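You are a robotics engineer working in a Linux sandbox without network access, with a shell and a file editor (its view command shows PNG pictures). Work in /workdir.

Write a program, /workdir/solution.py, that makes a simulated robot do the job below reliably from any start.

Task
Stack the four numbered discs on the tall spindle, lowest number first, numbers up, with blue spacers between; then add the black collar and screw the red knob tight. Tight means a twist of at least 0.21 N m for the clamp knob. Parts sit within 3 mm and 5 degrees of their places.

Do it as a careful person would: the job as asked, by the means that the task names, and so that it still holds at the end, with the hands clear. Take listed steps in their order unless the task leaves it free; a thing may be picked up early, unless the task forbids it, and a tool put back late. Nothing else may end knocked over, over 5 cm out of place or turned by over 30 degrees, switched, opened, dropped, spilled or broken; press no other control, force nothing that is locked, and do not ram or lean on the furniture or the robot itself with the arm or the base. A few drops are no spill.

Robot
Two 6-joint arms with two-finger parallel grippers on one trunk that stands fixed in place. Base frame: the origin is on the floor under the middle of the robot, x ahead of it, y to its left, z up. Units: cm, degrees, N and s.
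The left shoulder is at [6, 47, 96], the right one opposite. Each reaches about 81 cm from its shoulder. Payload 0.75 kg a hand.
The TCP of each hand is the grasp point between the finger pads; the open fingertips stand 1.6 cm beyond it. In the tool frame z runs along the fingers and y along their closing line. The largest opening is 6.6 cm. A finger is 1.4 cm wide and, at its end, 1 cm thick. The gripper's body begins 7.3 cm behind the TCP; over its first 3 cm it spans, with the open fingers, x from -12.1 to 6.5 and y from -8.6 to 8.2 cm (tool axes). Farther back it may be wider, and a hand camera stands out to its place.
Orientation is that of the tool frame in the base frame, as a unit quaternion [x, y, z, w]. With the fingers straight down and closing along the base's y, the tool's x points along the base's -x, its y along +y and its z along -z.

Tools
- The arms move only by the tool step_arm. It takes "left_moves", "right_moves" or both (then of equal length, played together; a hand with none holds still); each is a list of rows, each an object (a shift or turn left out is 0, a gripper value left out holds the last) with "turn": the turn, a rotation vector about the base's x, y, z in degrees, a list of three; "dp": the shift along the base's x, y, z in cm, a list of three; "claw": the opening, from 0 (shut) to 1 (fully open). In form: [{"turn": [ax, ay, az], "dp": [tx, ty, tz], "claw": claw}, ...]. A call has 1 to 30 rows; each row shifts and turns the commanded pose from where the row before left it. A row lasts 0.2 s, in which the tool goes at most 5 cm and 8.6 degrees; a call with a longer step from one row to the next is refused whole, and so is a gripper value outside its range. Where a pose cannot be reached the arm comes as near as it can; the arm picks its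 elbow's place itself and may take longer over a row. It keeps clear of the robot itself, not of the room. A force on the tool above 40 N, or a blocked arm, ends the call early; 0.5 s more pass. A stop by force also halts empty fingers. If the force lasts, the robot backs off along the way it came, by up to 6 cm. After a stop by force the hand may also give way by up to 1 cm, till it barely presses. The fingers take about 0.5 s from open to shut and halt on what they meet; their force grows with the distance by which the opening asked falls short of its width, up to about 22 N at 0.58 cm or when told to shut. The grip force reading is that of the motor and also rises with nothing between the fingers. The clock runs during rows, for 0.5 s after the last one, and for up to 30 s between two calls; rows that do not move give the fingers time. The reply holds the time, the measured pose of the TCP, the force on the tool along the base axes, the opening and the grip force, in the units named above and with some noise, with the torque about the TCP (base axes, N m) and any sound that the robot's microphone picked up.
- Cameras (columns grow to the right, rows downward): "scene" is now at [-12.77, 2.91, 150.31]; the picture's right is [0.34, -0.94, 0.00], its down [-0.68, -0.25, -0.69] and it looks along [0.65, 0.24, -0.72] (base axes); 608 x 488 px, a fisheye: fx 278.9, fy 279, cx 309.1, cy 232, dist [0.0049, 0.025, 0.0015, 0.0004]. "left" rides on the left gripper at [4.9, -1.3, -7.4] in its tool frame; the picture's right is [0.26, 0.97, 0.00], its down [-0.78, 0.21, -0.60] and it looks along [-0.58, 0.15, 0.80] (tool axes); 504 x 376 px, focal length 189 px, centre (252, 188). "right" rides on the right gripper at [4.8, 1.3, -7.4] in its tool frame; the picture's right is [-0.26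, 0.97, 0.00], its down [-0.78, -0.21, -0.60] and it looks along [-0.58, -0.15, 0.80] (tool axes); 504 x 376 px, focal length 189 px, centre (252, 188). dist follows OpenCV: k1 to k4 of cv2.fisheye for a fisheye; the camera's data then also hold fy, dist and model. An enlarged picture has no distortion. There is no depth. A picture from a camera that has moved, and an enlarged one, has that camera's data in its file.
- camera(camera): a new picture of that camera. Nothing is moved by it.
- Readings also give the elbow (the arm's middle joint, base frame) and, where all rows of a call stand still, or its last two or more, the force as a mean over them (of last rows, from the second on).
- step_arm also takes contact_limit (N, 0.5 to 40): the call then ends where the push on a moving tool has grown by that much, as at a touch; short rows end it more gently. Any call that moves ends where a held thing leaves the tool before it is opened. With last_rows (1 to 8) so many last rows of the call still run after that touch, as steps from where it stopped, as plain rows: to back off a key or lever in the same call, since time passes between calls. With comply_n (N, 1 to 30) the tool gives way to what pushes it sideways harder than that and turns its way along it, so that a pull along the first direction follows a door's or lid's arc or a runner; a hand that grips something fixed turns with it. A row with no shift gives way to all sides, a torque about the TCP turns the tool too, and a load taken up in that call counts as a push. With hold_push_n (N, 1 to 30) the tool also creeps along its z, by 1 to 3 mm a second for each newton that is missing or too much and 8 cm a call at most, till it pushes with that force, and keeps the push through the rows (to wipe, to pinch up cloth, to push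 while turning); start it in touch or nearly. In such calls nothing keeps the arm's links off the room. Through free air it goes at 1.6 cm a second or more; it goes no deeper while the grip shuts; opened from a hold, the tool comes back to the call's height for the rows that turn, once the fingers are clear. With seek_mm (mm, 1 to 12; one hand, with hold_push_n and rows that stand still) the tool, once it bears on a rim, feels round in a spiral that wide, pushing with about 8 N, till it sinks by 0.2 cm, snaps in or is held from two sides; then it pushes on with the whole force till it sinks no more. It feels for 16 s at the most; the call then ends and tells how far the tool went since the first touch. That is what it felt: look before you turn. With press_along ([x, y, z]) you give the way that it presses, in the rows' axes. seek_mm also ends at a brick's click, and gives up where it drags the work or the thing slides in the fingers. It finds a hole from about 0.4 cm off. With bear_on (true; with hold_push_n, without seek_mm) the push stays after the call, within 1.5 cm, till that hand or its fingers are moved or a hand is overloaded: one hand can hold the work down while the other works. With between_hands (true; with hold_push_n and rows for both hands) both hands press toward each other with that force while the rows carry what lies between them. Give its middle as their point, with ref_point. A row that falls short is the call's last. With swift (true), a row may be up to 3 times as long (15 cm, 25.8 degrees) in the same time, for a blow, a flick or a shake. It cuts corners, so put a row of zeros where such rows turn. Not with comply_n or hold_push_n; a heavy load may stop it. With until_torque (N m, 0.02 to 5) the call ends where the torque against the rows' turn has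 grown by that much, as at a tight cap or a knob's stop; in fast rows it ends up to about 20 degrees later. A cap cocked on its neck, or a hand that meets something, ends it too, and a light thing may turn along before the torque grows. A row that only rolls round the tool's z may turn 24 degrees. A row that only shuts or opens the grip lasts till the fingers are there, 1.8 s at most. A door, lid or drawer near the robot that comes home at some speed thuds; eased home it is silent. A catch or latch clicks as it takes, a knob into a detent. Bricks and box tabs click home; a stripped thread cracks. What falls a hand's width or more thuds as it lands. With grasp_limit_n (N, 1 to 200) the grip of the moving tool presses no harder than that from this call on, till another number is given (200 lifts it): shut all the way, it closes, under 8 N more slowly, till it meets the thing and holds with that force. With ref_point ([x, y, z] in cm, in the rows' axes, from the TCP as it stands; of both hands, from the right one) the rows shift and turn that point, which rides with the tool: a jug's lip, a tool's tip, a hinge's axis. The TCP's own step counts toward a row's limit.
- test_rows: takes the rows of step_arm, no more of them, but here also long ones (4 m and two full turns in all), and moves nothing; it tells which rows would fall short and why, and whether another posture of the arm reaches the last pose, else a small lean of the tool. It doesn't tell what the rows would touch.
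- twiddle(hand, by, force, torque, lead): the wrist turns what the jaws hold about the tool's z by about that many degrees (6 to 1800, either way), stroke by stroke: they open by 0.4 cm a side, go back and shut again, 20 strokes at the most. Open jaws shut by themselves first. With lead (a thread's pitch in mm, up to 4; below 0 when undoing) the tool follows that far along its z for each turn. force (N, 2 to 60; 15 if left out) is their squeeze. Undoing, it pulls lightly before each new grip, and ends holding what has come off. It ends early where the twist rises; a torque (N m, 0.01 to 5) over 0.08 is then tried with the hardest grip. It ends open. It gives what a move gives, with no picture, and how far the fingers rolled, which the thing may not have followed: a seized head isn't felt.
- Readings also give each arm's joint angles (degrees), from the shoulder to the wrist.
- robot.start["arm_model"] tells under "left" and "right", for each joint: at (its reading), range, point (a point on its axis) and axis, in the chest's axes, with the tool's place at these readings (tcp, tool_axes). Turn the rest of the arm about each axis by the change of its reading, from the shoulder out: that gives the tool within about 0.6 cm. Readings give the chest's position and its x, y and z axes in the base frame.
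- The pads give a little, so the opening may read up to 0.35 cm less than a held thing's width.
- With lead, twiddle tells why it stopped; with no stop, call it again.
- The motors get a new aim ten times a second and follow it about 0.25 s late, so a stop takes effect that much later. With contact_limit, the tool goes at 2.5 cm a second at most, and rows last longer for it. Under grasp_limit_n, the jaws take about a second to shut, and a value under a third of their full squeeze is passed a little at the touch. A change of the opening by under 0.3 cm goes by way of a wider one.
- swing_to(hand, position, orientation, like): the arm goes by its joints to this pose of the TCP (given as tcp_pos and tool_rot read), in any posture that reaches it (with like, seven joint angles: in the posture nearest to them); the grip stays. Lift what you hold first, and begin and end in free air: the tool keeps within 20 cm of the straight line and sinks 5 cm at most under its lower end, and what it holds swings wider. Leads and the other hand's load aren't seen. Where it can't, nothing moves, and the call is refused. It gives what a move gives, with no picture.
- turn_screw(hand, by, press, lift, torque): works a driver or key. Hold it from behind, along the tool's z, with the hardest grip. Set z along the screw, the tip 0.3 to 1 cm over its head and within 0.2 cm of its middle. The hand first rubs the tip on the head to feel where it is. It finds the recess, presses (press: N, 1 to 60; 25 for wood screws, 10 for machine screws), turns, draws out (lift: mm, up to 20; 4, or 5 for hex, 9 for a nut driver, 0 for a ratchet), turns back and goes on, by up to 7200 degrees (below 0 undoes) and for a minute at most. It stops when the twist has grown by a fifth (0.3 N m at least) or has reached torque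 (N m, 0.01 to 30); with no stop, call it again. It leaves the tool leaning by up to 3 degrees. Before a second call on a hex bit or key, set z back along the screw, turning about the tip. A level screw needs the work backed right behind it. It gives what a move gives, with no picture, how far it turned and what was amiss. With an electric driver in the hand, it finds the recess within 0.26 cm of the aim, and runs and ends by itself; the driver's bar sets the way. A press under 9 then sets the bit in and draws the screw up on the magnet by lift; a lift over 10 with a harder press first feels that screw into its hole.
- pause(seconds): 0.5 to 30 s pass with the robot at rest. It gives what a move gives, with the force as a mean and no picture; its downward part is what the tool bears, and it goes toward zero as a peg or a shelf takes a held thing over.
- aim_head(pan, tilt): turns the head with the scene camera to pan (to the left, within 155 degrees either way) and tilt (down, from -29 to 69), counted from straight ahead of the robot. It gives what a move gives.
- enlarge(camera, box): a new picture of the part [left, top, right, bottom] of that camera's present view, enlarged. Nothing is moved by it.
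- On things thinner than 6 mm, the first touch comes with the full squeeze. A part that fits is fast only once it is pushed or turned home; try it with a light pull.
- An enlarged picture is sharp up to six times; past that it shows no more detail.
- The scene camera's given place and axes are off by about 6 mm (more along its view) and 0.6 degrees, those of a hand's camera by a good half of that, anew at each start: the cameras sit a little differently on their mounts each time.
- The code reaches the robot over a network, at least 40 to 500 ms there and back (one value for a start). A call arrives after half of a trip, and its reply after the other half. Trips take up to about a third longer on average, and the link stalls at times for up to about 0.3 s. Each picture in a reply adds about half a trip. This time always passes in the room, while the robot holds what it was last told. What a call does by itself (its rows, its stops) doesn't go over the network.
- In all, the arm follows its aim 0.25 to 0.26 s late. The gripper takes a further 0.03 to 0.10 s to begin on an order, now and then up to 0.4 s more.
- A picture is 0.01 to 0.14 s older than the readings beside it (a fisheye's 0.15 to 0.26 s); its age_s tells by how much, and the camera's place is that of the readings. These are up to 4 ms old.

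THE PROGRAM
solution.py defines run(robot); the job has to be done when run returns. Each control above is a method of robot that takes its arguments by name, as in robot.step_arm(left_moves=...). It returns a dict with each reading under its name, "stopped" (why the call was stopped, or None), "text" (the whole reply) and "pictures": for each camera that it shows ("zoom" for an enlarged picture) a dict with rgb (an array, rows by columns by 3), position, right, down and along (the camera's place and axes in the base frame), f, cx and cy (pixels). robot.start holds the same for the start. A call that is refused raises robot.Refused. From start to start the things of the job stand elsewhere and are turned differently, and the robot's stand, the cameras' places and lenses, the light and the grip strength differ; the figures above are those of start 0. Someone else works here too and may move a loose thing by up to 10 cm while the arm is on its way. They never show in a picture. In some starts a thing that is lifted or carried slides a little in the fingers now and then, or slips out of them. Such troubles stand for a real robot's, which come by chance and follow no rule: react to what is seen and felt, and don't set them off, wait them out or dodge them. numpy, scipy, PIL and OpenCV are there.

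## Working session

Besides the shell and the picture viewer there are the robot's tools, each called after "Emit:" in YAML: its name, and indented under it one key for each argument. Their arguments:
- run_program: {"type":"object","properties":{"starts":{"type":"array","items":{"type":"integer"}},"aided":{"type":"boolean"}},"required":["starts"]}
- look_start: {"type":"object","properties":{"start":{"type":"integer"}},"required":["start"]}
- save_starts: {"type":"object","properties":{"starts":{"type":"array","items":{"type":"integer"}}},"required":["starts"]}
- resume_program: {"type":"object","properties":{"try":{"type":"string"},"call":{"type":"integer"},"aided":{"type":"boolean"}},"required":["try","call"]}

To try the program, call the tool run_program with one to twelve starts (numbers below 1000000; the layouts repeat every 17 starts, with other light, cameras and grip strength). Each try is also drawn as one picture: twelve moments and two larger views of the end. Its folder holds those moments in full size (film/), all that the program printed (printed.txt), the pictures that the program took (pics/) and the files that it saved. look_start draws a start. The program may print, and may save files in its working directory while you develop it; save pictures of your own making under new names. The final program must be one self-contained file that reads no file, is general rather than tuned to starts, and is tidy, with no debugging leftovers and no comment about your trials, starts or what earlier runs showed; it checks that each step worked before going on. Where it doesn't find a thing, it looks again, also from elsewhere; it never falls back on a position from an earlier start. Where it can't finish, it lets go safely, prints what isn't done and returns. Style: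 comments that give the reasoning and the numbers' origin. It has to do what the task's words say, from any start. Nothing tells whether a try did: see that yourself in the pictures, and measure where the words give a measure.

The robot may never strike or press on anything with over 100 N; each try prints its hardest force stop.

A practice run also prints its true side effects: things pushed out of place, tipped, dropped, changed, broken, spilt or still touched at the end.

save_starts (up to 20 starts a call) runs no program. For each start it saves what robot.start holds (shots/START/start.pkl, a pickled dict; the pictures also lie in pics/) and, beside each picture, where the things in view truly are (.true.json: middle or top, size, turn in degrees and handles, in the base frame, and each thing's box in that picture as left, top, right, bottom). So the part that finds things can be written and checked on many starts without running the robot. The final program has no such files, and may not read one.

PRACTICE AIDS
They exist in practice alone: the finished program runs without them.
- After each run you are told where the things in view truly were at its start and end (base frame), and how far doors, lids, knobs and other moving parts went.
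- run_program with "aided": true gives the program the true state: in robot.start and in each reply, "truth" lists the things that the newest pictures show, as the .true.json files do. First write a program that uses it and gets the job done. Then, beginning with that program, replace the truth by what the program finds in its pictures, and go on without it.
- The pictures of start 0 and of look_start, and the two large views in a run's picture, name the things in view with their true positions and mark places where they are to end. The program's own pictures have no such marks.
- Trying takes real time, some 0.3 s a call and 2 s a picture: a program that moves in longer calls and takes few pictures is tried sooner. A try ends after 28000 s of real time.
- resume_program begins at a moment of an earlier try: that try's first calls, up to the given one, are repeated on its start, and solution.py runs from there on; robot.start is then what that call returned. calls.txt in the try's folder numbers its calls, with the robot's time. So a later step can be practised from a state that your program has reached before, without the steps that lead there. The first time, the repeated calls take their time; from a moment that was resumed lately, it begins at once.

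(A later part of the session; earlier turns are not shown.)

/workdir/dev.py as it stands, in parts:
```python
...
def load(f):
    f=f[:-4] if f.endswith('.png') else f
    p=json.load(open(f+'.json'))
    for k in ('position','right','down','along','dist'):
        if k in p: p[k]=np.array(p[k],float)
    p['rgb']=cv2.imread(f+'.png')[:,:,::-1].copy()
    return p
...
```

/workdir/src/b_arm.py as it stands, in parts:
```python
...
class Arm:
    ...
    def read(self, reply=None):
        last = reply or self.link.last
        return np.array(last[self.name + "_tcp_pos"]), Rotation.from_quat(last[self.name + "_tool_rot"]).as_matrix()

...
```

```bash
cd /workdir && cat runs/009_start20/log.txt | cut -c1-260 && cat tab.py && python3 tab.py | cut -c1-250
```

```text
76 [ 1.21  0.08 -0.   -4.31 -1.39 -1.7   0.42  0.11 -0.29  0.3   0.14 -0.02 -0.52  0.34 -0.01 -0.48 -0.18] [-0.25  0.05  0.15  1.34 -0.14  1.46 -0.04  0.44 -0.18 -0.16  0.13 -0.05  0.14  0.16  0.05 -0.06 -0.16] 8 8
81 before right disc 21 est [51.8  -1.7  85.71] err (array([ 0.  , -0.  ,  0.09]), 90) w 2.98 F [-18.3, -12.2, -2.0] 0.1
86 gripped right disc 21 est [51.89 -1.7  85.71] err None w 0.56 F [16.8, 10.7, 1.1] 32.7
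89 lifted right disc 21 est [51.83 -2.73 93.23] err (array([-0.03,  0.03,  0.07]), 90) w 0.56 F [-1.1, -0.5, -8.5] 33.2
94 above right disc 21 est [ 42.79 -15.58  99.85] err (array([-0.09, -0.02,  0.05]), 1) w 0.56 F [2.2, 1.6, 3.0] 32.8
100 hover right disc 21 est [ 42.68 -15.6   95.9 ] err (array([-0.08,  0.  ,  0.  ]), 0) w 0.56 F [7.0, 1.6, -7.8] 33.3
105 hover2 right disc 21 est [ 42.77 -15.57  95.83] err (array([ 0.03, -0.03,  0.07]), 0) w 0.56 F [3.7, 2.9, -7.9] 32.7
107 down 0.1 None [-0.02  0.02 -0.14] [-4.3, 0.1, 4.5] 0.56
108 down -0.2 None [ 0.01  0.01 -0.08] [-0.9, 0.6, 2.9] 0.56
109 down -0.5 None [-0.02  0.   -0.05] [5.0, 0.6, 3.6] 0.56
111 down -0.9 None [0.01 0.02 0.01] [-11.2, 0.2, 2.5] 0.56
111 on right disc 21 est [ 42.8  -15.56  94.68] err (array([-0.  , -0.04,  0.02]), 0) w 0.56 F [-11.2, 0.2, 2.5] 32.8
114 low None [-0.01  0.07 -0.02] [-6.0, -0.5, 2.6]
114 low right disc 21 est [ 42.78 -15.52  89.75] err (array([-0.08,  0.02,  0.05]), 0) w 0.56 F [-6.0, -0.5, 2.6] 33.4
118 opened right disc 21 est [ 42.71 -15.58  89.68] err (array([ 0.09,  0.08, -3.48]), 13) w 6.59 F [-9.9, -1.5, 4.6] 0.1
120 placed right disc 21 est [ 42.8  -15.58  88.  ] err (array([ 0.  , -0.02, -2.2 ]), 0) w 6.59 F [-9.8, 0.9, 3.7] 0.1
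122 spacer 0 3.0673140329067388 [ 32.49  14.85 104.     4.88  62.35 -69.88] 0.8373411280314598 [ 38.33  25.9   64.13   4.8   91.12 -48.76]
127 before right spacer est [ 38.5 -24.5  80.9] err (array([0., 0., 0.]), 0) w 4.8 F [-9.5, -5.7, 0.8] 0.0
132 gripped right spacer est [ 38.62 -24.47  80.9 ] err None w 3.04 F [-5.8, -4.4, 1.7] 33.3
134 lifted right spacer est [ 38.57 -24.59  86.8 ] err (array([ 0.03, -0.01,  0.  ]), 0) w 3.04 F [-1.8, -0.8, -8.5] 33.2
138 above right spacer est [ 42.8  -15.63  99.11] err (array([-0.  ,  0.13, -0.01]), 0) w 3.04 F [-13.9, -10.8, -7.0] 33.1
142 hover right spacer est [ 42.82 -15.57  96.63] err (array([-0.02, -0.03, -0.03]), 0) w 3.04 F [15.5, 12.2, 2.5] 33.2
142 hover2 right spacer est [ 42.8 -15.6  96.6] err (array([0., 0., 0.]), 0) w 3.04 F [15.5, 12.2, 2.5] 33.2
145 down 0.1 None [-0.16 -0.01 -0.16] [3.4, 2.7, 4.6] 3.04
146 down -0.2 None [-0.03  0.11  0.08] [-7.1, -5.7, -0.4] 3.04
147 down -0.5 None [-0.1   0.04  0.07] [2.1, 2.1, 4.7] 3.04
149 down -0.9 None [-0.05  0.1   0.02] [2.6, 2.0, 4.3] 3.04
149 on right spacer est [ 42.75 -15.48  95.32] err (array([ 0.05, -0.02, -0.02]), 0) w 3.04 F [2.6, 2.0, 4.3] 32.6
153 low None [-0.02  0.08 -0.05] [2.1, 1.9, 5.0]
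156 placed right spacer est [ 42.8  -15.58  88.  ] err (array([ 0.  ,  0.08, -1.  ]), 0) w 4.83 F [-2.7, -0.6, -6.8] 0.1
165 before left disc 22 est [39.8  11.8  85.71] err (array([0.  , 0.  , 0.09]), 90) w 2.98 F [-11.6, 12.6, -3.5] 0.2
169 gripped left disc 22 est [39.83 11.8  85.71] err None w 0.6 F [1.6, -2.0, 7.5] 32.5
172 lifted left disc 22 est [39.91 11.8  93.55] err (array([-0.01, -0.  ,  0.15]), 90) w 0.6 F [-0.9, 0.0, -8.3] 33.0
175 offered left disc 22 est [ 32.95   0.11 107.65] err (array([-0.05,  0.09,  0.05]), 90) w 0.6 F [1.4, -0.2, 4.4] 33.1
180 taking right disc 22 est [ 32.95   0.11 107.65] err (array([-0.05,  0.09, -0.15]), 90) w 3.04 F [-8.4, -7.4, -5.6] 0.0
190 taken right disc 22 est [ 33.04   0.1  107.58] err (array([-0.04,  0.1 , -0.28]), 90) w 0.55 F [-1.5, -1.7, 0.3] 33.5
195 above right disc 22 est [ 42.71 -15.56  99.85] err (array([-0.21,  0.26,  0.15]), 1) w 0.55 F [-10.5, -1.0, 1.2] 33.3
199 hover right disc 22 est [ 42.76 -15.58  95.98] err (array([-0.26,  0.28,  0.02]), 0) w 0.54 F [9.7, 1.6, -2.6] 33.2
202 hover2 right disc 22 est [ 42.82 -15.57  95.94] err (array([-0.02, -0.03,  0.06]), 0) w 0.54 F [1.1, 0.0, 0.2] 32.8
204 down 0.1 None [ 0.    0.03 -0.13] [-7.6, -0.8, 3.9] 0.54
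205 down -0.2 None [ 0.01  0.01 -0.08] [0.5, 0.7, 3.2] 0.54
206 down -0.5 None [ 0.   -0.01 -0.04] [-1.7, -1.3, 2.1] 0.54
208 down -0.9 None [ 0.02  0.01 -0.12] [-10.7, 0.1, 2.4] 0.54
208 on right disc 22 est [ 42.82 -15.57  94.55] err (array([-0.02, -0.03,  0.05]), 1) w 0.54 F [-10.7, 0.1, 2.4] 33.4
211 low None [ 0.05  0.07 -0.05] [-5.2, -0.5, 4.2]
211 low right disc 22 est [ 42.86 -15.51  89.73] err (array([-0.06,  0.01,  0.07]), 0) w 0.54 F [-5.2, -0.5, 4.2] 33.2
214 opened right disc 22 est [ 42.89 -15.56  89.61] err (array([-0.09, -0.04, -1.41]), 0) w 4.25 F [-4.5, -0.5, 2.7] 0.0
217 placed right disc 22 est [ 42.8  -15.58  88.  ] err (array([ 0.  , -0.02,  0.2 ]), 0) w 4.25 F [-10.8, 0.6, 6.7] 0.1
219 spacer 0 6.428094902721714 [ 19.29   5.78 117.22   4.92  58.32 141.86] 1.3695023109728857 [ 38.33  25.9   64.13   4.8   91.12 131.24]
224 before right spacer est [ 37.4 -34.6  80.9] err (array([0., 0., 0.]), 0) w 4.78 F [12.2, 2.4, -1.4] 0.0
231 gripped right spacer est [ 37.44 -34.62  80.9 ] err None w 3.04 F [5.7, 2.0, 0.7] 32.8
233 lifted right spacer est [ 37.34 -34.68  87.16] err (array([-0.04, -0.02,  0.04]), 1) w 3.04 F [-0.6, -0.3, -7.9] 33.3
237 above right spacer est [ 42.71 -15.57  99.05] err (array([-0.01,  0.07, -0.05]), 0) w 3.04 F [-13.7, -10.9, -5.4] 33.3
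243 hover right spacer est [ 42.76 -15.52  96.59] err (array([-0.06,  0.02,  0.01]), 0) w 3.04 F [2.2, 0.9, -5.2] 33.2
248 hover2 right spacer est [ 42.78 -15.54  96.53] err (array([ 0.02, -0.06, -0.03]), 0) w 3.04 F [-14.1, -11.1, -4.4] 32.8
250 down 0.1 None [-0.06  0.02  0.04] [5.8, 4.7, 3.0] 3.04
252 down -0.2 None [-0.05  0.03 -0.12] [2.9, 2.0, 4.9] 3.04
253 down -0.5 None [-0.03  0.02 -0.03] [2.0, 2.3, 5.3] 3.04
254 down -0.9 None [-0.    0.04 -0.27] [-4.9, -4.9, -0.7] 3.04
254 on right spacer est [ 42.79 -15.54  95.03] err (array([ 0.01,  0.04, -0.03]), 0) w 3.04 F [-4.9, -4.9, -0.7] 32.5
258 low None [-0.04  0.04  0.14] [3.3, 2.2, 8.6]
261 placed right spacer est [ 42.8  -15.58  88.  ] err (array([ 0.  ,  0.08, -1.  ]), 0) w 4.83 F [-0.6, -1.2, -7.7] 0.0
268 before right disc 23 est [39.8  -1.7  85.71] err (array([ 0.  , -0.  ,  0.09]), 90) w 3.05 F [-10.9, -13.8, -3.0] 0.1
276 gripped right disc 23 est [39.79 -1.7  85.71] err None w 0.58 F [-3.1, -4.9, 2.0] 33.2
279 lifted right disc 23 est [39.76 -1.9  93.58] err (array([ 0.04, -0.  ,  0.02]), 90) w 0.58 F [-16.5, -19.4, -7.4] 32.5
284 above right disc 23 est [ 42.81 -15.66 100.37] err (array([-0.11, -0.04, -0.07]), 0) w 0.58 F [3.1, 1.4, 2.1] 33.2
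290 hover right disc 23 est [ 42.83 -15.58  95.99] err (array([-0.13,  0.08,  0.01]), 0) w 0.58 F [3.1, 0.6, 2.3] 32.6
295 hover2 right disc 23 est [ 42.78 -15.61  96.07] err (array([-0.08,  0.01,  0.03]), 0) w 0.58 F [11.9, 1.6, -7.4] 33.2
297 down 0.1 None [-0.05 -0.02  0.01] [1.4, 0.1, 1.8] 0.58
298 down -0.2 None [-0.05 -0.03  0.17] [-4.2, 0.8, 5.0] 0.58
300 down -0.5 None [0.06 0.01 0.05] [-11.0, -2.4, 2.0] 0.58
301 down -0.9 None [ 0.04  0.02 -0.07] [-3.7, 0.0, 2.6] 0.58
301 on right disc 23 est [ 42.84 -15.56  94.63] err (array([-0.04, -0.04, -0.03]), 0) w 0.58 F [-3.7, 0.0, 2.6] 33.5
304 low None [0.12 0.12 0.01] [-11.8, -2.1, 4.2]
304 low right disc 23 est [ 42.89 -15.46  90.89] err (array([ 0.01, -0.04,  0.01]), 0) w 0.58 F [-11.8, -2.1, 4.2] 32.9
308 opened right disc 23 est [ 43.05 -15.44  90.97] err (array([-0.25, -0.06, -0.37]), 0) w 1.77 F [-5.1, -1.9, 2.3] 0.2
310 placed right disc 23 est [ 42.8  -15.58  88.  ] err (array([-0.1 ,  0.08,  0.2 ]), 0) w 1.77 F [-10.4, 0.8, 4.6] 0.1
312 spacer 0 12.544426689142862 [  1.04   2.2  122.16   4.9   57.12 -41.39] 1.3695023109728852 [ 38.33  25.9   64.13   4.8   91.12 -48.76]
317 before right spacer est [ 37.3 -45.3  80.9] err (array([0., 0., 0.]), 0) w 4.84 F [11.5, 1.3, -0.9] 0.0
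323 gripped right spacer est [ 37.26 -45.26  80.9 ] err None w 3.06 F [-4.7, -0.5, 2.8] 33.2
325 lifted right spacer est [ 37.3  -45.35  86.91] err (array([ 0.  ,  0.05, -0.01]), 0) w 3.06 F [-1.4, 1.0, -8.8] 33.1
329 above right spacer est [ 42.74 -15.58  99.05] err (array([0.06, 0.08, 0.05]), 0) w 3.06 F [-14.0, -10.6, -5.9] 32.8
336 hover right spacer est [ 42.8  -15.41  96.6 ] err (array([-0.  ,  0.11,  0.  ]), 0) w 3.06 F [-12.8, -9.7, -3.4] 33.4
340 hover2 right spacer est [ 42.77 -15.53  96.58] err (array([ 0.03, -0.07,  0.12]), 0) w 3.06 F [4.8, 4.1, -3.5] 32.4
342 down 0.1 None [-0.04  0.14 -0.18] [2.6, 2.2, 4.8] 3.06
343 down -0.2 None [-0.02  0.16  0.02] [4.7, 4.8, 1.9] 3.06
345 down -0.5 None [-0.03  0.06 -0.05] [8.8, 7.4, 4.5] 3.06
346 down -0.9 None [ 0.03  0.14 -0.17] [-3.4, -2.9, 0.5] 3.06
346 on right spacer est [ 42.82 -15.44  95.13] err (array([-0.02, -0.06, -0.03]), 0) w 3.06 F [-3.4, -2.9, 0.5] 33.1
349 low None [-0.03  0.1   0.11] [3.4, 2.6, 4.9]
351 placed right spacer est [ 42.8  -15.58  88.  ] err (array([ 0.  ,  0.08, -1.  ]), 0) w 4.84 F [-0.1, -0.9, -7.3] 0.1
359 before left disc 24 est [51.8  11.8  85.71] err (array([0.  , 0.  , 0.09]), 90) w 2.95 F [-19.2, 13.6, -5.1] 0.0
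367 gripped left disc 24 est [51.86 11.8  85.71] err None w 0.57 F [-18.2, 12.2, 0.0] 33.0
371 lifted left disc 24 est [51.89 12.2  93.43] err (array([-0.09, -0.  ,  0.07]), 90) w 0.57 F [-23.8, 16.3, -8.1] 33.2
373 offered left disc 24 est [ 32.93   0.07 107.95] err (array([-0.03,  0.13,  0.15]), 91) w 0.57 F [12.5, -11.7, 2.6] 32.8
377 taking right disc 24 est [ 32.93   0.07 107.95] err (array([-0.13,  0.13,  0.15]), 91) w 3.06 F [-8.2, -6.2, -4.9] 0.0
385 taken right disc 24 est [ 32.96   0.11 107.92] err (array([0.04, 0.19, 0.18]), 90) w 0.58 F [-5.5, -6.5, -0.4] 33.0
391 above right disc 24 est [ 42.63 -15.59 100.08] err (array([0.17, 0.09, 0.02]), 0) w 0.58 F [2.6, 0.4, 2.4] 33.3
398 hover right disc 24 est [ 42.78 -15.58  95.89] err (array([0.12, 0.18, 0.01]), 0) w 0.58 F [-0.5, -0.4, -0.7] 32.6
402 hover2 right disc 24 est [ 42.77 -15.46  95.93] err (array([ 0.03, -0.04, -0.03]), 0) w 0.58 F [9.7, 3.2, -0.4] 32.9
404 down 0.1 None [-0.04  0.13 -0.05] [3.0, 1.0, 2.1] 0.58
406 down -0.2 None [-0.05  0.08 -0.2 ] [-13.0, -0.9, 2.3] 0.58
406 down -0.5 None [-0.11  0.08 -0.04] [5.3, 2.1, 2.3] 0.58
408 down -0.9 None [-0.08  0.05  0.02] [-12.1, 0.1, 3.3] 0.58
408 on right disc 24 est [ 42.72 -15.54  94.71] err (array([-0.02, -0.06,  0.09]), 0) w 0.58 F [-12.1, 0.1, 3.3] 32.8
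409 low None [-0.07  0.05 -0.08] [-9.9, -1.8, 2.9]
409 low right disc 24 est [ 42.73 -15.53  93.22] err (array([ 0.07, -0.07, -0.02]), 0) w 0.58 F [-9.9, -1.8, 2.9] 33.4
413 opened right disc 24 est [ 42.9  -15.55  93.24] err (array([-0.1 , -0.05, -0.24]), 0) w 1.68 F [-8.7, -0.6, 2.9] 0.1
415 placed right disc 24 est [ 42.8  -15.58  88.  ] err (array([-0.1 ,  0.08,  0.2 ]), 0) w 1.68 F [-13.1, 0.2, 3.3] 0.1
417 collar 0 8.205785330823192 [ 18.57  35.04  70.86   4.84  75.42 141.33] 1.9673972741361627 [ 38.33  25.9   64.13   4.8   91.12 146.24]
422 before right collar est [ 53.4 -29.3  80.6] err (array([0., 0., 0.]), 0) w 5.99 F [-15.6, -6.0, -1.4] 0.0
431 gripped right collar est [ 53.46 -29.33  80.6 ] err None w 4.29 F [-3.7, -1.0, 0.2] 32.9
433 lifted right collar est [ 53.24 -29.45  86.37] err (array([-0.04,  0.15,  0.13]), 0) w 4.29 F [-1.5, -0.1, -7.0] 32.7
436 above right collar est [ 42.64 -15.63  98.7 ] err (array([-0.04,  0.03,  0.1 ]), 1) w 4.29 F [2.0, 1.4, 3.7] 32.6
442 hover right collar est [ 42.73 -15.59  96.37] err (array([-0.03,  0.09,  0.23]), 0) w 4.29 F [8.8, 7.2, -0.9] 33.3
447 hover2 right collar est [ 42.71 -15.61  96.32] err (array([-0.01,  0.01, -0.12]), 0) w 4.29 F [1.8, 1.2, -4.3] 33.4
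450 down 0.1 None [-0.06  0.02 -0.12] [2.8, 1.3, 3.8] 4.29
450 down -0.2 None [-0.03  0.04 -0.03] [0.9, 0.6, 3.9] 4.29
452 down -0.5 None [-0.02  0.09 -0.1 ] [4.1, 2.0, 5.1] 4.29
453 down -0.9 None [0.02 0.15 0.05] [3.0, 2.3, 8.0] 4.29
453 on right collar est [ 42.82 -15.42  95.05] err (array([-0.02, -0.08, -0.15]), 0) w 4.29 F [3.0, 2.3, 8.0] 33.4
455 low None [0.04 0.12 0.17] [1.2, 2.2, 10.1]
457 placed right collar est [ 42.8  -15.58  88.  ] err (array([0.  , 0.08, 5.9 ]), 0) w 6.0 F [-1.0, 0.1, -7.1] 0.0
457 knob -30 -3.6920594332361976 [ 61.72  33.82  79.79 -24.44  79.07 -61.21] 1.3626565458211688 [ 32.95   7.33  96.83  21.57  50.83 147.76]
468 before right knob est [ 37.7 -12.7  81. ] err (array([0., 0., 0.]), 0) w 4.79 F [1.3, 2.6, 4.0] 0.0
474 gripped right knob est [ 37.72 -12.68  81.  ] err None w 3.07 F [0.8, 0.6, -0.7] 32.9
476 lifted right knob est [ 36.55 -11.62  86.37] err (array([0.05, 0.12, 0.13]), 0) w 3.07 F [-0.4, -1.5, -7.4] 32.8
480 above right knob est [ 42.76 -15.3   99.55] err (array([ 0.04, -0.  ,  0.05]), 0) w 3.07 F [11.2, 12.0, 1.1] 33.7
486 hover right knob est [ 42.83 -15.53  96.93] err (array([-0.03,  0.13,  0.07]), 0) w 3.07 F [10.8, 12.9, 1.5] 32.7
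489 hover2 right knob est [ 42.79 -15.55  96.74] err (array([ 0.11, -0.05,  0.06]), 0) w 3.07 F [5.0, 5.1, -3.0] 33.4
491 down 0.1 None [0.01 0.06 0.26] [5.7, 7.9, 3.5] 3.07
493 down -0.2 None [0.03 0.04 0.17] [1.8, 3.4, 7.8] 3.07
494 down -0.5 None [-0.01  0.05  0.42] [9.8, 13.0, 2.9] 3.07
496 down -0.9 None [-0.06  0.12  0.52] [-2.9, 0.6, 11.1] 3.07
496 on right knob est [ 42.74 -15.46  95.97] err (array([ 0.06, -0.04,  0.03]), 0) w 3.07 F [-2.9, 0.6, 11.1] 33.4
549 time_s: 549.1
left_tcp_pos: [18.0, 46.97, 110.38]
left_tool_rot: [-0.002, 0.996, -0.003, 0.089]
left_contact_force: [0.6, 0.7, -0.2]
left_moment: [-0.06, 0.01, -0.01]
left_width: 2.95
left_gripper_force: 0.1
left_joint angles: [-0.7, -51.1, 0.0, 120.4, 0.5, 100.5, -0.3]
left_elbow: [-13.53, 46.77, 119.43]
right_tcp_pos: [42.1, -16.01, 96.9]
right_tool_rot: [0.842, 0.495, 0.088, 0.196]
right_contact_force: [-4.9, -3.6, -1.2]
right_moment: [0.01, -0.16, 0.03]
right_width: 3.11
right_gripper_force: 15.4
right_joint angles: [50.8, 22.5, 0.0, 79.9, -25.5, 77.1, 175.6]
right_elbow: [16.49, -34.12, 121.49]
chest position: [0.0, 0.0, 95.99]
chest axes: [[1.0, 0.0, 0.0001], [0.0, 1.0, 0.0], [-0.0001, 0.0, 1.0]]
head pan, tilt: [-3.1, 51.9]
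fingers rolled: 300.0
strokes: 7
stopped: the arm has no room for the strokes
import json,pickle,glob
for s in range(17):
    d=pickle.load(open(f'shots/{s}/start.pkl','rb'))
    th={}
    for c in ['scene','left','right']:
        for t in json.load(open(f'shots/{s}/pics/000_{c}.true.json'))['things']:
            th[(t['name'],tuple(t['centre']))]=t
    print('---',s,'L',d['left_tcp_pos'],'R',d['right_tcp_pos'],'head',d['head pan, tilt'],'chest',d['chest position'], d['pictures']['scene']['position'], d['pictures']['left']['f'])
    for k in sorted(th): 
        t=th[k];print('   ',t['name'],t['centre'],t['size'],t['yaw'],t['tilt'], {a:b for a,b in t.items() if a not in('name','centre','size','yaw','tilt','box','foot_top_z')})
--- 0 L [27.39, 22.56, 116.22] R [28.12, -7.35, 110.82] head [20.1, 46.2] chest [0.0, 0.0, 96.0] [-12.77   2.91 150.31] 189.3
    clamp knob [50.2, -23.0, 81.0] [3.2, 3.2, 2.1] 146.0 0 {}
    numbered disc [39.8, 13.3, 85.8] [10.5, 10.5, 0.6] -90.0 90 {}
    numbered disc [39.8, 26.8, 85.8] [10.5, 10.5, 0.6] -90.0 90 {}
    numbered disc [51.8, 13.3, 85.8] [10.5, 10.5, 0.6] -90.0 90 {}
    numbered disc [51.8, 26.8, 85.8] [10.5, 10.5, 0.6] -90.0 90 {}
    spacer [40.4, -24.7, 80.9] [3.2, 3.2, 1.8] 47.0 0 {}
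    spacer [49.9, -6.2, 80.9] [3.2, 3.2, 1.8] -114.0 0 {}
    spacer [50.5, -12.6, 80.9] [3.2, 3.2, 1.8] 120.0 0 {}
--- 1 L [39.68, 46.95, 113.85] R [29.96, -18.85, 114.42] head [-37.6, 44.3] chest [0.02, -0.02, 96.0] [-13.88  -5.25 150.6 ] 189.3
    clamp collar [42.7, -41.7, 80.6] [4.4, 4.4, 1.2] -171.0 0 {}
    clamp knob [39.4, -33.3, 81.0] [3.2, 3.2, 2.1] -138.0 0 {}
    numbered disc [29.8, -6.7, 85.8] [10.5, 10.5, 0.6] -90.0 90 {}
    numbered disc [29.8, 6.8, 85.8] [10.5, 10.5, 0.6] -90.0 90 {}
    numbered disc [41.8, -6.7, 85.8] [10.5, 10.5, 0.6] -90.0 90 {}
    numbered disc [41.8, 6.8, 85.8] [10.5, 10.5, 0.6] -90.0 90 {}
    spacer [28.5, -41.9, 80.9] [3.2, 3.2, 1.8] -90.0 0 {}
    spacer [28.5, -35.7, 80.9] [3.2, 3.2, 1.8] -90.0 0 {}
    spacer [32.7, -30.6, 80.9] [3.2, 3.2, 1.8] 106.0 0 {}
--- 2 L [27.08, 10.48, 110.92] R [26.47, -11.82, 110.96] head [-1.9, 63.5] chest [0.01, 0.02, 96.0] [-14.19  -0.22 148.03] 189.3
    clamp collar [36.7, 3.2, 80.6] [4.4, 4.4, 1.2] 45.0 0 {}
    clamp knob [34.0, -34.4, 81.0] [3.2, 3.2, 2.1] 152.0 0 {}
    numbered disc [29.8, 3.3, 85.8] [10.5, 10.5, 0.6] -90.0 90 {}
    numbered disc [29.8, 16.8, 85.8] [10.5, 10.5, 0.6] -90.0 90 {}
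    numbered disc [41.8, 3.3, 85.8] [10.5, 10.5, 0.6] -90.0 90 {}
    numbered disc [41.8, 16.8, 85.8] [10.5, 10.5, 0.6] -90.0 90 {}
    spacer [28.5, -31.9, 80.9] [3.2, 3.2, 1.8] -90.0 0 {}
    spacer [28.5, -25.7, 80.9] [3.2, 3.2, 1.8] -90.0 0 {}
    spacer [28.7, -17.3, 80.9] [3.2, 3.2, 1.8] 99.0 0 {}
--- 3 L [26.32, 12.17, 110.92] R [25.89, -12.95, 114.77] head [2.6, 54.0] chest [0.0, 0.0, 96.0] [-13.05   0.35 149.22] 189.3
    clamp collar [53.4, -29.3, 80.6] [4.4, 4.4, 1.2] 59.0 0 {}
    clamp knob [37.7, -12.7, 81.0] [3.2, 3.2, 2.1] 172.0 0 {}
    numbered disc [39.8, -1.7, 85.8] [10.5, 10.5, 0.6] -90.0 90 {}
    numbered disc [39.8, 11.8, 85.8] [10.5, 10.5, 0.6] -90.0 90 {}
    numbered disc [51.8, -1.7, 85.8] [10.5, 10.5, 0.6] -90.0 90 {}
    numbered disc [51.8, 11.8, 85.8] [10.5, 10.5, 0.6] -90.0 90 {}
    spacer [37.3, -45.3, 80.9] [3.2, 3.2, 1.8] -31.0 0 {}
    spacer [37.4, -34.6, 80.9] [3.2, 3.2, 1.8] -178.0 0 {}
    spacer [38.5, -24.5, 80.9] [3.2, 3.2, 1.8] -90.0 0 {}
--- 4 L [28.01, 7.55, 110.81] R [32.65, -26.14, 111.06] head [-1.4, 42.8] chest [-0.01, -0.01, 95.98] [-11.96  -0.21 150.82] 189.3
    clamp collar [49.6, -18.0, 80.6] [4.4, 4.4, 1.2] 120.0 0 {}
    clamp knob [45.3, -33.1, 81.0] [3.2, 3.2, 2.1] 26.0 0 {}
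    numbered disc [39.8, -6.7, 85.8] [10.5, 10.5, 0.6] -90.0 90 {}
    numbered disc [39.8, 6.8, 85.8] [10.5, 10.5, 0.6] -90.0 90 {}
    numbered disc [51.8, -6.7, 85.8] [10.5, 10.5, 0.6] -90.0 90 {}
    numbered disc [51.8, 6.8, 85.8] [10.5, 10.5, 0.6] -90.0 90 {}
    spacer [38.5, -41.9, 80.9] [3.2, 3.2, 1.8] -90.0 0 {}
    spacer [38.5, -35.7, 80.9] [3.2, 3.2, 1.8] -90.0 0 {}
    spacer [38.6, -31.0, 80.9] [3.2, 3.2, 1.8] -90.0 0 {}
--- 5 L [26.92, 10.85, 110.91] R [29.49, -19.67, 114.17] head [17.3, 43.0] chest [0.02, 0.0, 96.02] [-12.38   2.6  150.79] 189.3
    clamp collar [60.4, -25.2, 80.6] [4.4, 4.4, 1.2] -88.0 0 {}
    clamp knob [58.7, -33.4, 81.0] [3.2, 3.2, 2.1] 175.0 0 {}
    numbered disc [44.8, -1.7, 85.8] [10.5, 10.5, 0.6] -90.0 90 {}
    numbered disc [44.8, 11.8, 85.8] [10.5, 10.5, 0.6] -90.0 90 {}
    numbered disc [56.8, -1.7, 85.8] [10.5, 10.5, 0.6] -90.0 90 {}
    numbered disc [56.8, 11.8, 85.8] [10.5, 10.5, 0.6] -90.0 90 {}
    spacer [43.5, -36.9, 80.9] [3.2, 3.2, 1.8] -90.0 0 {}
    spacer [43.5, -30.7, 80.9] [3.2, 3.2, 1.8] -90.0 0 {}
    spacer [43.5, -24.5, 80.9] [3.2, 3.2, 1.8] -90.0 0 {}
--- 6 L [27.29, 10.01, 110.86] R [26.94, -10.88, 110.9] head [-23.2, 51.0] chest [0.01, -0.0, 95.99] [-13.36  -3.15 149.63] 189.3
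    clamp collar [45.0, 0.0, 80.6] [4.4, 4.4, 1.2] 57.0 0 {}
    clamp knob [56.1, -37.6, 81.0] [3.2, 3.2, 2.1] -119.0 0 {}
    numbered disc [39.8, 3.3, 85.8] [10.5, 10.5, 0.6] -90.0 90 {}
    numbered disc [39.8, 16.8, 85.8] [10.5, 10.5, 0.6] -90.0 90 {}
    numbered disc [51.8, 3.3, 85.8] [10.5, 10.5, 0.6] -90.0 90 {}
    numbered disc [51.8, 16.8, 85.8] [10.5, 10.5, 0.6] -90.0 90 {}
    spacer [37.4, -38.3, 80.9] [3.2, 3.2, 1.8] -126.0 0 {}
    spacer [38.5, -25.7, 80.9] [3.2, 3.2, 1.8] -90.0 0 {}
    spacer [38.5, -19.5, 80.9] [3.2, 3.2, 1.8] -90.0 0 {}
--- 7 L [27.21, 10.21, 110.94] R [25.81, -13.23, 110.92] head [7.2, 61.4] chest [-0.0, 0.0, 95.99] [-13.97   0.85 148.28] 189.3
    clamp collar [34.2, 5.1, 80.6] [4.4, 4.4, 1.2] 22.0 0 {}
    clamp knob [40.4, -19.1, 81.0] [3.2, 3.2, 2.1] -17.0 0 {}
    numbered disc [29.8, -1.7, 85.8] [10.5, 10.5, 0.6] -90.0 90 {}
    numbered disc [29.8, 11.8, 85.8] [10.5, 10.5, 0.6] -90.0 90 {}
    numbered disc [41.8, -1.7, 85.8] [10.5, 10.5, 0.6] -90.0 90 {}
    numbered disc [41.8, 11.8, 85.8] [10.5, 10.5, 0.6] -90.0 90 {}
    spacer [26.9, -29.2, 80.9] [3.2, 3.2, 1.8] -95.0 0 {}
    spacer [27.1, -38.5, 80.9] [3.2, 3.2, 1.8] -12.0 0 {}
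    spacer [28.5, -24.5, 80.9] [3.2, 3.2, 1.8] -90.0 0 {}
--- 8 L [27.53, 9.18, 113.04] R [26.49, -11.72, 110.94] head [-17.2, 66.6] chest [-0.0, 0.0, 96.0] [-14.88  -1.81 147.69] 189.3
    clamp collar [57.6, -7.4, 80.6] [4.4, 4.4, 1.2] 163.0 0 {}
    clamp knob [56.5, -17.7, 81.0] [3.2, 3.2, 2.1] 176.0 0 {}
    numbered disc [34.8, -1.7, 85.8] [10.5, 10.5, 0.6] -90.0 90 {}
    numbered disc [34.8, 11.8, 85.8] [10.5, 10.5, 0.6] -90.0 90 {}
    numbered disc [46.8, -1.7, 85.8] [10.5, 10.5, 0.6] -90.0 90 {}
    numbered disc [46.8, 11.8, 85.8] [10.5, 10.5, 0.6] -90.0 90 {}
    spacer [33.5, -24.5, 80.9] [3.2, 3.2, 1.8] -90.0 0 {}
    spacer [33.6, -32.7, 80.9] [3.2, 3.2, 1.8] -90.0 0 {}
    spacer [45.6, -47.2, 80.9] [3.2, 3.2, 1.8] -132.0 0 {}
--- 9 L [27.5, 9.31, 110.91] R [27.22, -10.04, 110.86] head [0.9, 62.7] chest [-0.03, 0.01, 95.99] [-1.4080e+01  1.1000e-01  1.4814e+02] 189.3
    clamp collar [51.0, -19.6, 80.6] [4.4, 4.4, 1.2] 173.0 0 {}
    clamp knob [48.3, -11.7, 81.0] [3.2, 3.2, 2.1] 18.0 0 {}
    numbered disc [34.8, -1.7, 85.8] [10.5, 10.5, 0.6] -90.0 90 {}
    numbered disc [34.8, 11.8, 85.8] [10.5, 10.5, 0.6] -90.0 90 {}
    numbered disc [46.8, -1.7, 85.8] [10.5, 10.5, 0.6] -90.0 90 {}
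    numbered disc [46.8, 11.8, 85.8] [10.5, 10.5, 0.6] -90.0 90 {}
    spacer [33.6, -43.3, 80.9] [3.2, 3.2, 1.8] -118.0 0 {}
    spacer [35.3, -25.9, 80.9] [3.2, 3.2, 1.8] -115.0 0 {}
    spacer [35.8, -31.7, 80.9] [3.2, 3.2, 1.8] -98.0 0 {}
--- 10 L [33.19, 29.56, 111.03] R [28.84, -3.27, 110.64] head [11.2, 48.2] chest [-0.01, -0.02, 95.99] [-12.61   1.6  150.02] 189.3
    clamp collar [43.3, -14.5, 80.6] [4.4, 4.4, 1.2] 94.0 0 {}
    clamp knob [41.0, 5.1, 81.0] [3.2, 3.2, 2.1] -23.0 0 {}
    numbered disc [34.8, 8.3, 85.8] [10.5, 10.5, 0.6] -90.0 90 {}
    numbered disc [34.8, 21.8, 85.8] [10.5, 10.5, 0.6] -90.0 90 {}
    numbered disc [46.8, 8.3, 85.8] [10.5, 10.5, 0.6] -90.0 90 {}
    numbered disc [46.8, 21.8, 85.8] [10.5, 10.5, 0.6] -90.0 90 {}
    spacer [33.5, -14.5, 80.9] [3.2, 3.2, 1.8] -90.0 0 {}
    spacer [36.0, -22.5, 80.9] [3.2, 3.2, 1.8] 60.0 0 {}
    spacer [44.7, -35.4, 80.9] [3.2, 3.2, 1.8] 133.0 0 {}
--- 11 L [28.41, 5.89, 110.84] R [33.16, -25.55, 111.0] head [-27.5, 51.4] chest [-0.0, 0.01, 96.0] [-13.66  -3.66 149.57] 189.3
    clamp collar [41.6, -41.4, 80.6] [4.4, 4.4, 1.2] 54.0 0 {}
    clamp knob [25.0, -20.8, 81.0] [3.2, 3.2, 2.1] 73.0 0 {}
    numbered disc [29.8, -6.7, 85.8] [10.5, 10.5, 0.6] -90.0 90 {}
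    numbered disc [29.8, 6.8, 85.8] [10.5, 10.5, 0.6] -90.0 90 {}
    numbered disc [41.8, -6.7, 85.8] [10.5, 10.5, 0.6] -90.0 90 {}
    numbered disc [41.8, 6.8, 85.8] [10.5, 10.5, 0.6] -90.0 90 {}
    spacer [27.1, -46.8, 80.9] [3.2, 3.2, 1.8] -175.0 0 {}
    spacer [28.5, -35.7, 80.9] [3.2, 3.2, 1.8] -90.0 0 {}
    spacer [28.5, -29.5, 80.9] [3.2, 3.2, 1.8] -90.0 0 {}
--- 12 L [28.72, 4.36, 110.82] R [33.28, -25.37, 111.04] head [-13.8, 53.5] chest [0.0, 0.0, 96.0] [-13.21  -1.83 149.28] 189.3
    clamp collar [44.9, -36.5, 80.6] [4.4, 4.4, 1.2] -24.0 0 {}
    clamp knob [36.5, -46.0, 81.0] [3.2, 3.2, 2.1] -125.0 0 {}
    numbered disc [29.8, -6.7, 85.8] [10.5, 10.5, 0.6] -90.0 90 {}
    numbered disc [29.8, 6.8, 85.8] [10.5, 10.5, 0.6] -90.0 90 {}
    numbered disc [41.8, -6.7, 85.8] [10.5, 10.5, 0.6] -90.0 90 {}
    numbered disc [41.8, 6.8, 85.8] [10.5, 10.5, 0.6] -90.0 90 {}
    spacer [26.7, -43.5, 80.9] [3.2, 3.2, 1.8] -91.0 0 {}
    spacer [28.5, -35.7, 80.9] [3.2, 3.2, 1.8] -90.0 0 {}
    spacer [28.5, -29.5, 80.9] [3.2, 3.2, 1.8] -90.0 0 {}
--- 13 L [26.07, 12.76, 110.9] R [25.97, -12.88, 110.97] head [7.0, 44.6] chest [-0.01, -0.01, 96.0] [-12.19   1.05 150.55] 189.3
    clamp collar [53.7, -19.1, 80.6] [4.4, 4.4, 1.2] -74.0 0 {}
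    clamp knob [52.6, -35.6, 81.0] [3.2, 3.2, 2.1] -35.0 0 {}
    numbered disc [44.8, 3.3, 85.8] [10.5, 10.5, 0.6] -90.0 90 {}
    numbered disc [44.8, 16.8, 85.8] [10.5, 10.5, 0.6] -90.0 90 {}
    numbered disc [56.8, 3.3, 85.8] [10.5, 10.5, 0.6] -90.0 90 {}
    numbered disc [56.8, 16.8, 85.8] [10.5, 10.5, 0.6] -90.0 90 {}
    spacer [43.5, -25.7, 80.9] [3.2, 3.2, 1.8] -90.0 0 {}
    spacer [43.5, -19.5, 80.9] [3.2, 3.2, 1.8] -90.0 0 {}
    spacer [45.4, -33.8, 80.9] [3.2, 3.2, 1.8] 146.0 0 {}
--- 14 L [30.54, 18.09, 110.94] R [28.22, -6.7, 110.89] head [19.2, 51.7] chest [0.0, -0.0, 95.98] [-13.24   2.6  149.52] 189.3
    clamp collar [36.1, -30.7, 80.6] [4.4, 4.4, 1.2] 117.0 0 {}
    clamp knob [40.7, -6.8, 81.0] [3.2, 3.2, 2.1] 32.0 0 {}
    numbered disc [29.8, 8.3, 85.8] [10.5, 10.5, 0.6] -90.0 90 {}
    numbered disc [29.8, 21.8, 85.8] [10.5, 10.5, 0.6] -90.0 90 {}
    numbered disc [41.8, 8.3, 85.8] [10.5, 10.5, 0.6] -90.0 90 {}
    numbered disc [41.8, 21.8, 85.8] [10.5, 10.5, 0.6] -90.0 90 {}
    spacer [28.4, -34.1, 80.9] [3.2, 3.2, 1.8] 133.0 0 {}
    spacer [28.5, -20.7, 80.9] [3.2, 3.2, 1.8] -90.0 0 {}
    spacer [28.7, -15.6, 80.9] [3.2, 3.2, 1.8] -92.0 0 {}
--- 15 L [26.23, 12.46, 110.91] R [27.04, -10.53, 110.92] head [-20.1, 40.9] chest [-0.01, -0.0, 95.99] [-12.36  -3.05 151.11] 189.3
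    clamp collar [57.4, -9.3, 80.6] [4.4, 4.4, 1.2] -77.0 0 {}
    clamp knob [43.0, 1.0, 81.0] [3.2, 3.2, 2.1] 62.0 0 {}
    numbered disc [34.8, 3.3, 85.8] [10.5, 10.5, 0.6] -90.0 90 {}
    numbered disc [34.8, 16.8, 85.8] [10.5, 10.5, 0.6] -90.0 90 {}
    numbered disc [46.8, 3.3, 85.8] [10.5, 10.5, 0.6] -90.0 90 {}
    numbered disc [46.8, 16.8, 85.8] [10.5, 10.5, 0.6] -90.0 90 {}
    spacer [31.4, -41.4, 80.9] [3.2, 3.2, 1.8] -88.0 0 {}
    spacer [33.5, -25.7, 80.9] [3.2, 3.2, 1.8] -90.0 0 {}
    spacer [33.5, -19.5, 80.9] [3.2, 3.2, 1.8] -90.0 0 {}
--- 16 L [28.0, 7.54, 110.83] R [30.35, -18.29, 110.93] head [-11.3, 35.2] chest [-0.0, 0.0, 96.0] [-11.61  -1.82 152.01] 189.3
    clamp collar [40.3, 1.3, 80.6] [4.4, 4.4, 1.2] 135.0 0 {}
    clamp knob [43.6, -39.4, 81.0] [3.2, 3.2, 2.1] 86.0 0 {}
    numbered disc [34.8, -1.7, 85.8] [10.5, 10.5, 0.6] -90.0 90 {}
    numbered disc [34.8, 11.8, 85.8] [10.5, 10.5, 0.6] -90.0 90 {}
    numbered disc [46.8, -1.7, 85.8] [10.5, 10.5, 0.6] -90.0 90 {}
    numbered disc [46.8, 11.8, 85.8] [10.5, 10.5, 0.6] -90.0 90 {}
    spacer [33.3, -35.0, 80.9] [3.2, 3.2, 1.8] 96.0 0 {}
    spacer [33.5, -24.5, 80.9] [3.2, 3.2, 1.8] -90.0 0 {}
    spacer [34.6, -46.8, 80.9] [3.2, 3.2, 1.8] 105.0 0 {}
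```

View /workdir/start0/pics/000_scene.png

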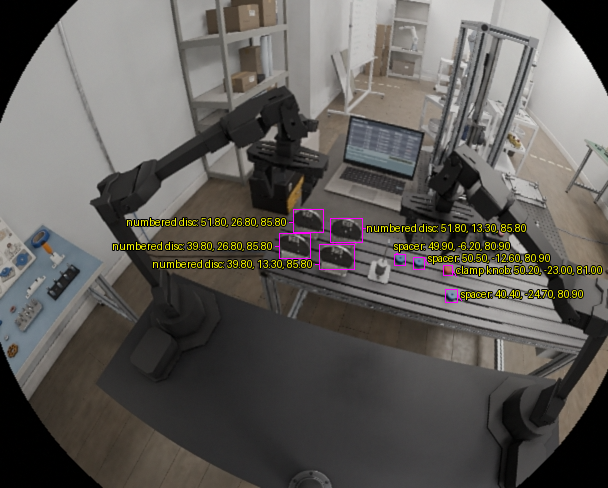

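```bash
cd /workdir && cat mont.py && cat > v1.py <<'E'
exec(open('lib.py').read())
S,L=pickle.load(open('runs/009_start20/log.pkl','rb'))
ims=[]
for e in L:
    if e['tag']=='hover2' and e['kind']=='disc':
        for v in e['views']:
            if v: ims.append(cv2.resize(v['rgb'][:,:,::-1],(int(380*v['rgb'].shape[1]/v['rgb'].shape[0]),380))); print(v['rgb'].shape,v['f'])
rows=[np.hstack(ims[i:i+3]) for i in (0,3,9)]
cv2.imwrite('pics/m.png',np.vstack(rows))
E
python3 v1.py
```

```text
import sys,cv2,numpy as np
def mont(files,out,cols=2,scale=1.0,label=True):
    ims=[]
    for f in files:
        im=cv2.imread(f) if isinstance(f,str) else f.copy()
        if scale!=1: im=cv2.resize(im,None,fx=scale,fy=scale,interpolation=cv2.INTER_CUBIC if scale>1 else cv2.INTER_AREA)
        if label and isinstance(f,str): cv2.putText(im,'/'.join(f.split('/')[-3::2])[:-4],(4,14),0,0.45,(0,255,255),1)
        ims.append(im)
    h=max(i.shape[0] for i in ims); w=max(i.shape[1] for i in ims)
    rows=(len(ims)+cols-1)//cols
    M=np.zeros((rows*h,cols*w,3),np.uint8)
    for k,im in enumerate(ims):
        M[k//cols*h:k//cols*h+im.shape[0],k%cols*w:k%cols*w+im.shape[1]]=im
    cv2.imwrite(out,M)
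if __name__=='__main__':
    mont(sys.argv[3:],'pics/m.png',int(sys.argv[1]),float(sys.argv[2]))
(608, 608, 3) 1826.2
(376, 504, 3) 189.3
(376, 504, 3) 827.8
(608, 608, 3) 1826.2
(376, 504, 3) 189.3
(376, 504, 3) 773.8
(608, 608, 3) 1823.7
(376, 504, 3) 189.3
(376, 504, 3) 818.3
(608, 608, 3) 1828.7
(376, 504, 3) 189.3
(376, 504, 3) 733.9
```

View /workdir/pics/m.png

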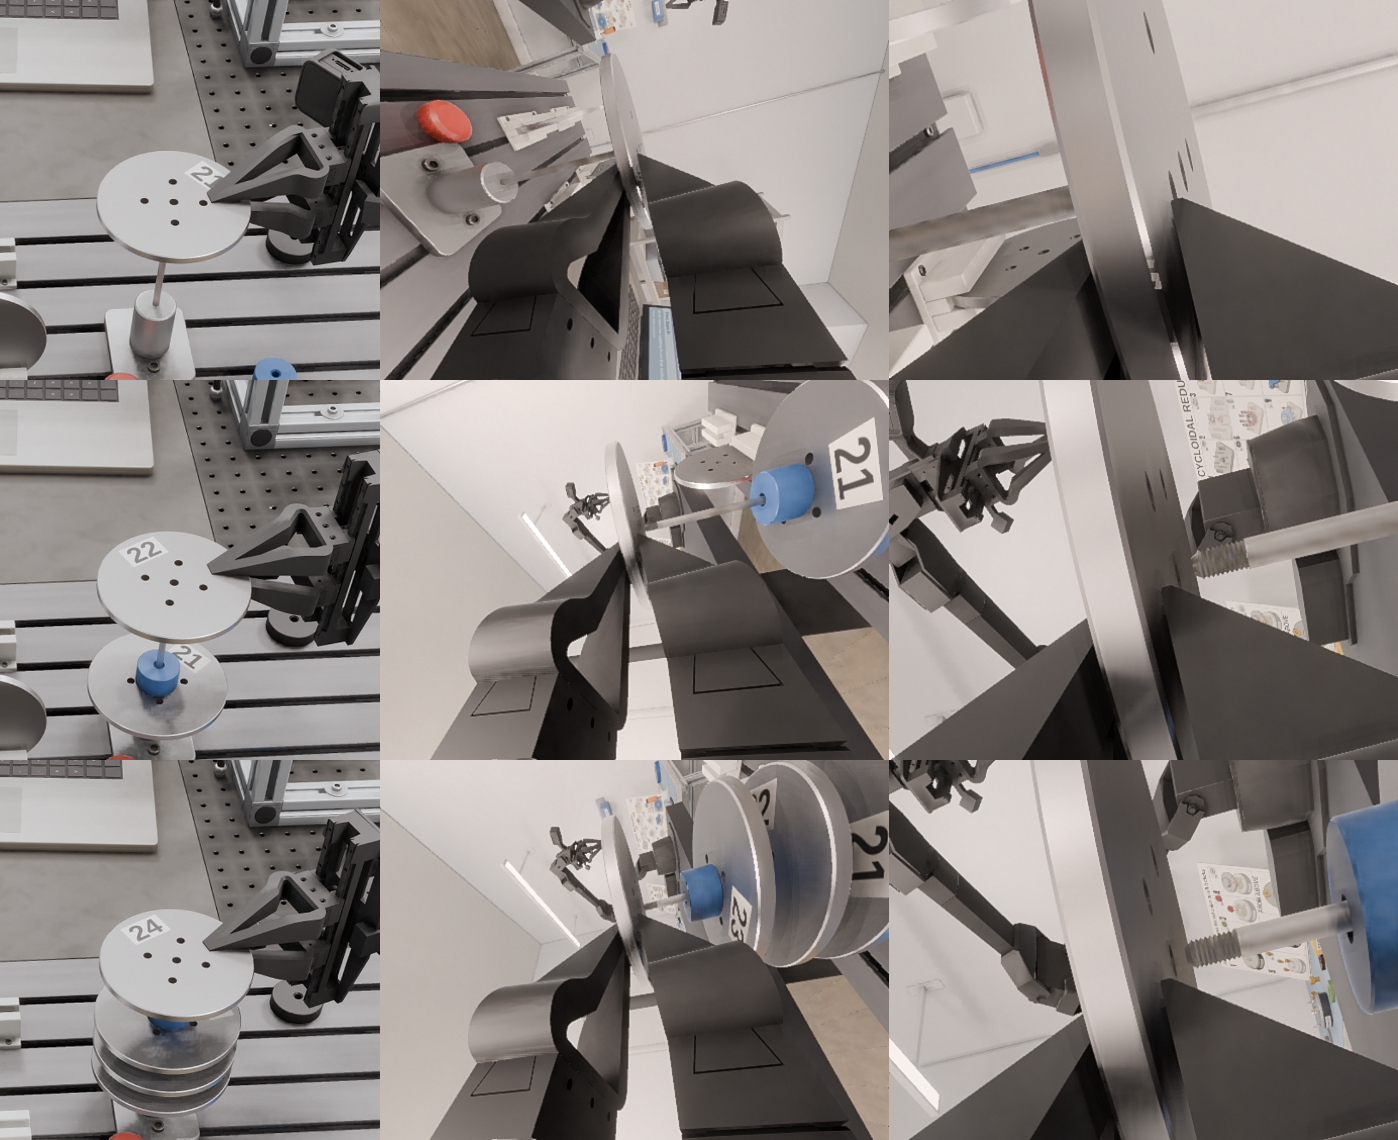

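```bash
cd /workdir && sed -n 1,26p runs/009_start18/log.txt | cut -c1-220; ls runs/009_start18 runs/009_start18/film; head -c 1500 runs/009_start20/printed.txt; cat > v1.py <<'E'
exec(open('lib.py').read())
S,L=pickle.load(open('runs/009_start18/log.pkl','rb'))
S,L2=pickle.load(open('runs/009_start20/log.pkl','rb'))
ims=[]
for e in [e for e in L if e['tag'] in('low','opened','placed')][:3]+[e for e in L2 if e['kind']=='knob' and e['tag'] in ('before','above','hover2')]:
    ims.append(np.vstack([cv2.resize(v['rgb'][:,:,::-1],(460,int(460*v['rgb'].shape[0]/v['rgb'].shape[1]))) for v in e['views'][:2]]))
cv2.imwrite('pics/m.png',np.hstack(ims[:3]))
cv2.imwrite('pics/m2.png',np.hstack(ims[3:]))
E
python3 v1.py
```

```text
69 [ 1.07  0.38 -0.49 -3.13 -2.57  3.38  0.15 -0.1  -0.35  0.56 -0.1   0.06 -1.15  0.07 -0.06 -0.32 -0.28] [ 0.82  0.6  -0.21 -2.22  0.42  2.41  0.2  -0.12 -0.59 -0.27 -0.44 -0.03  0.16 -0.18 -0.02 -0.04 -0.39] 8 8
74 before right disc 21 est [41.8  -6.7  85.71] err (array([0.  , 0.  , 0.09]), 90) w 3.0 F [-15.5, -17.7, -5.0] 0.0
80 gripped right disc 21 est [41.78 -6.7  85.71] err None w 0.58 F [-2.7, -3.8, -0.1] 33.4
83 lifted right disc 21 est [41.62 -6.8  92.68] err (array([ 0.08, -0.  ,  0.12]), 89) w 0.58 F [-13.9, -15.9, -8.5] 33.1
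89 above right disc 21 est [ 32.64 -20.51 101.03] err (array([-0.14,  0.11, -0.03]), 1) w 0.58 F [1.7, 0.1, 8.6] 33.5
95 hover right disc 21 est [ 32.91 -20.69  95.9 ] err (array([-0.21,  0.19, -0.  ]), 0) w 0.58 F [-0.6, -2.6, 3.0] 32.9
99 hover2 right disc 21 est [ 32.78 -20.6   95.75] err (array([0.02, 0.  , 0.05]), 1) w 0.58 F [-5.4, -2.9, 1.5] 33.1
101 down 0.1 None [ 0.02 -0.02  0.22] [-6.8, -1.7, 7.8] 0.58
102 down -0.2 None [ 0.01 -0.    0.16] [-4.4, -2.0, 8.7] 0.58
103 down -0.5 None [0.02 0.02 0.3 ] [-1.9, -2.0, 4.7] 0.58
105 down -0.9 None [0.07 0.08 0.22] [-5.4, -3.7, 9.1] 0.58
105 on right disc 21 est [ 32.86 -20.5   94.95] err (array([ 0.04, -0.  ,  0.05]), 0) w 0.58 F [-5.4, -3.7, 9.1] 32.8
108 low None [0.02 0.15 0.13] [-5.9, -2.1, 11.0]
108 low right disc 21 est [ 32.81 -20.42  89.97] err (array([-0.01,  0.02,  0.03]), 1) w 0.58 F [-5.9, -2.1, 11.0] 33.0
112 opened right disc 21 est [ 32.91 -20.44  89.69] err (array([-0.11, -0.06, -3.49]), 13) w 6.61 F [-3.1, -0.3, 3.6] 0.2
113 placed right disc 21 est [ 32.8  -20.58  88.  ] err (array([ 0.  ,  0.08, -1.8 ]), 13) w 6.61 F [5.7, 6.5, 6.0] 0.0
115 spacer 0 2.5259777065334372 [ 29.14   2.48 121.69   3.64  58.59  -3.45] 0.8373411280314749 [ 41.97   5.18  94.65   3.57  82.84 -95.41]
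119 Traceback (most recent call last):
  File "solution.py", line 1009, in run
    j.disc(d); j.part(first('spacer' if d.number<24 else 'collar'))
               ~~~~~~^^^^^^^^^^^^^^^^^^^^^^^^^^^^^^^^^^^^^^^^^^^^^^
  File "solution.py", line 959, in part
    self.pick(arm, thing, get, 2 * RADIUS[thing.kind] + 1.6)
    ~~~~~~~~~^^^^^^^^^^^^^^^^^^^^^^^^^^^^^^^^^^^^^^^^^^^^^^^
  File "solution.py", line 842, in pick
    self.room.travel(arm, way.q)
runs/009_start18:
calls.txt
film
film.png
log.pkl
log.txt
pics
printed.txt
solution.py

runs/009_start18/film:
00_0s.png
01_6s.png
02_18s.png
03_34s.png
04_45s.png
05_57s.png
06_65s.png
07_77s.png
08_89s.png
09_99s.png
10_112s.png
11_119s.png
```

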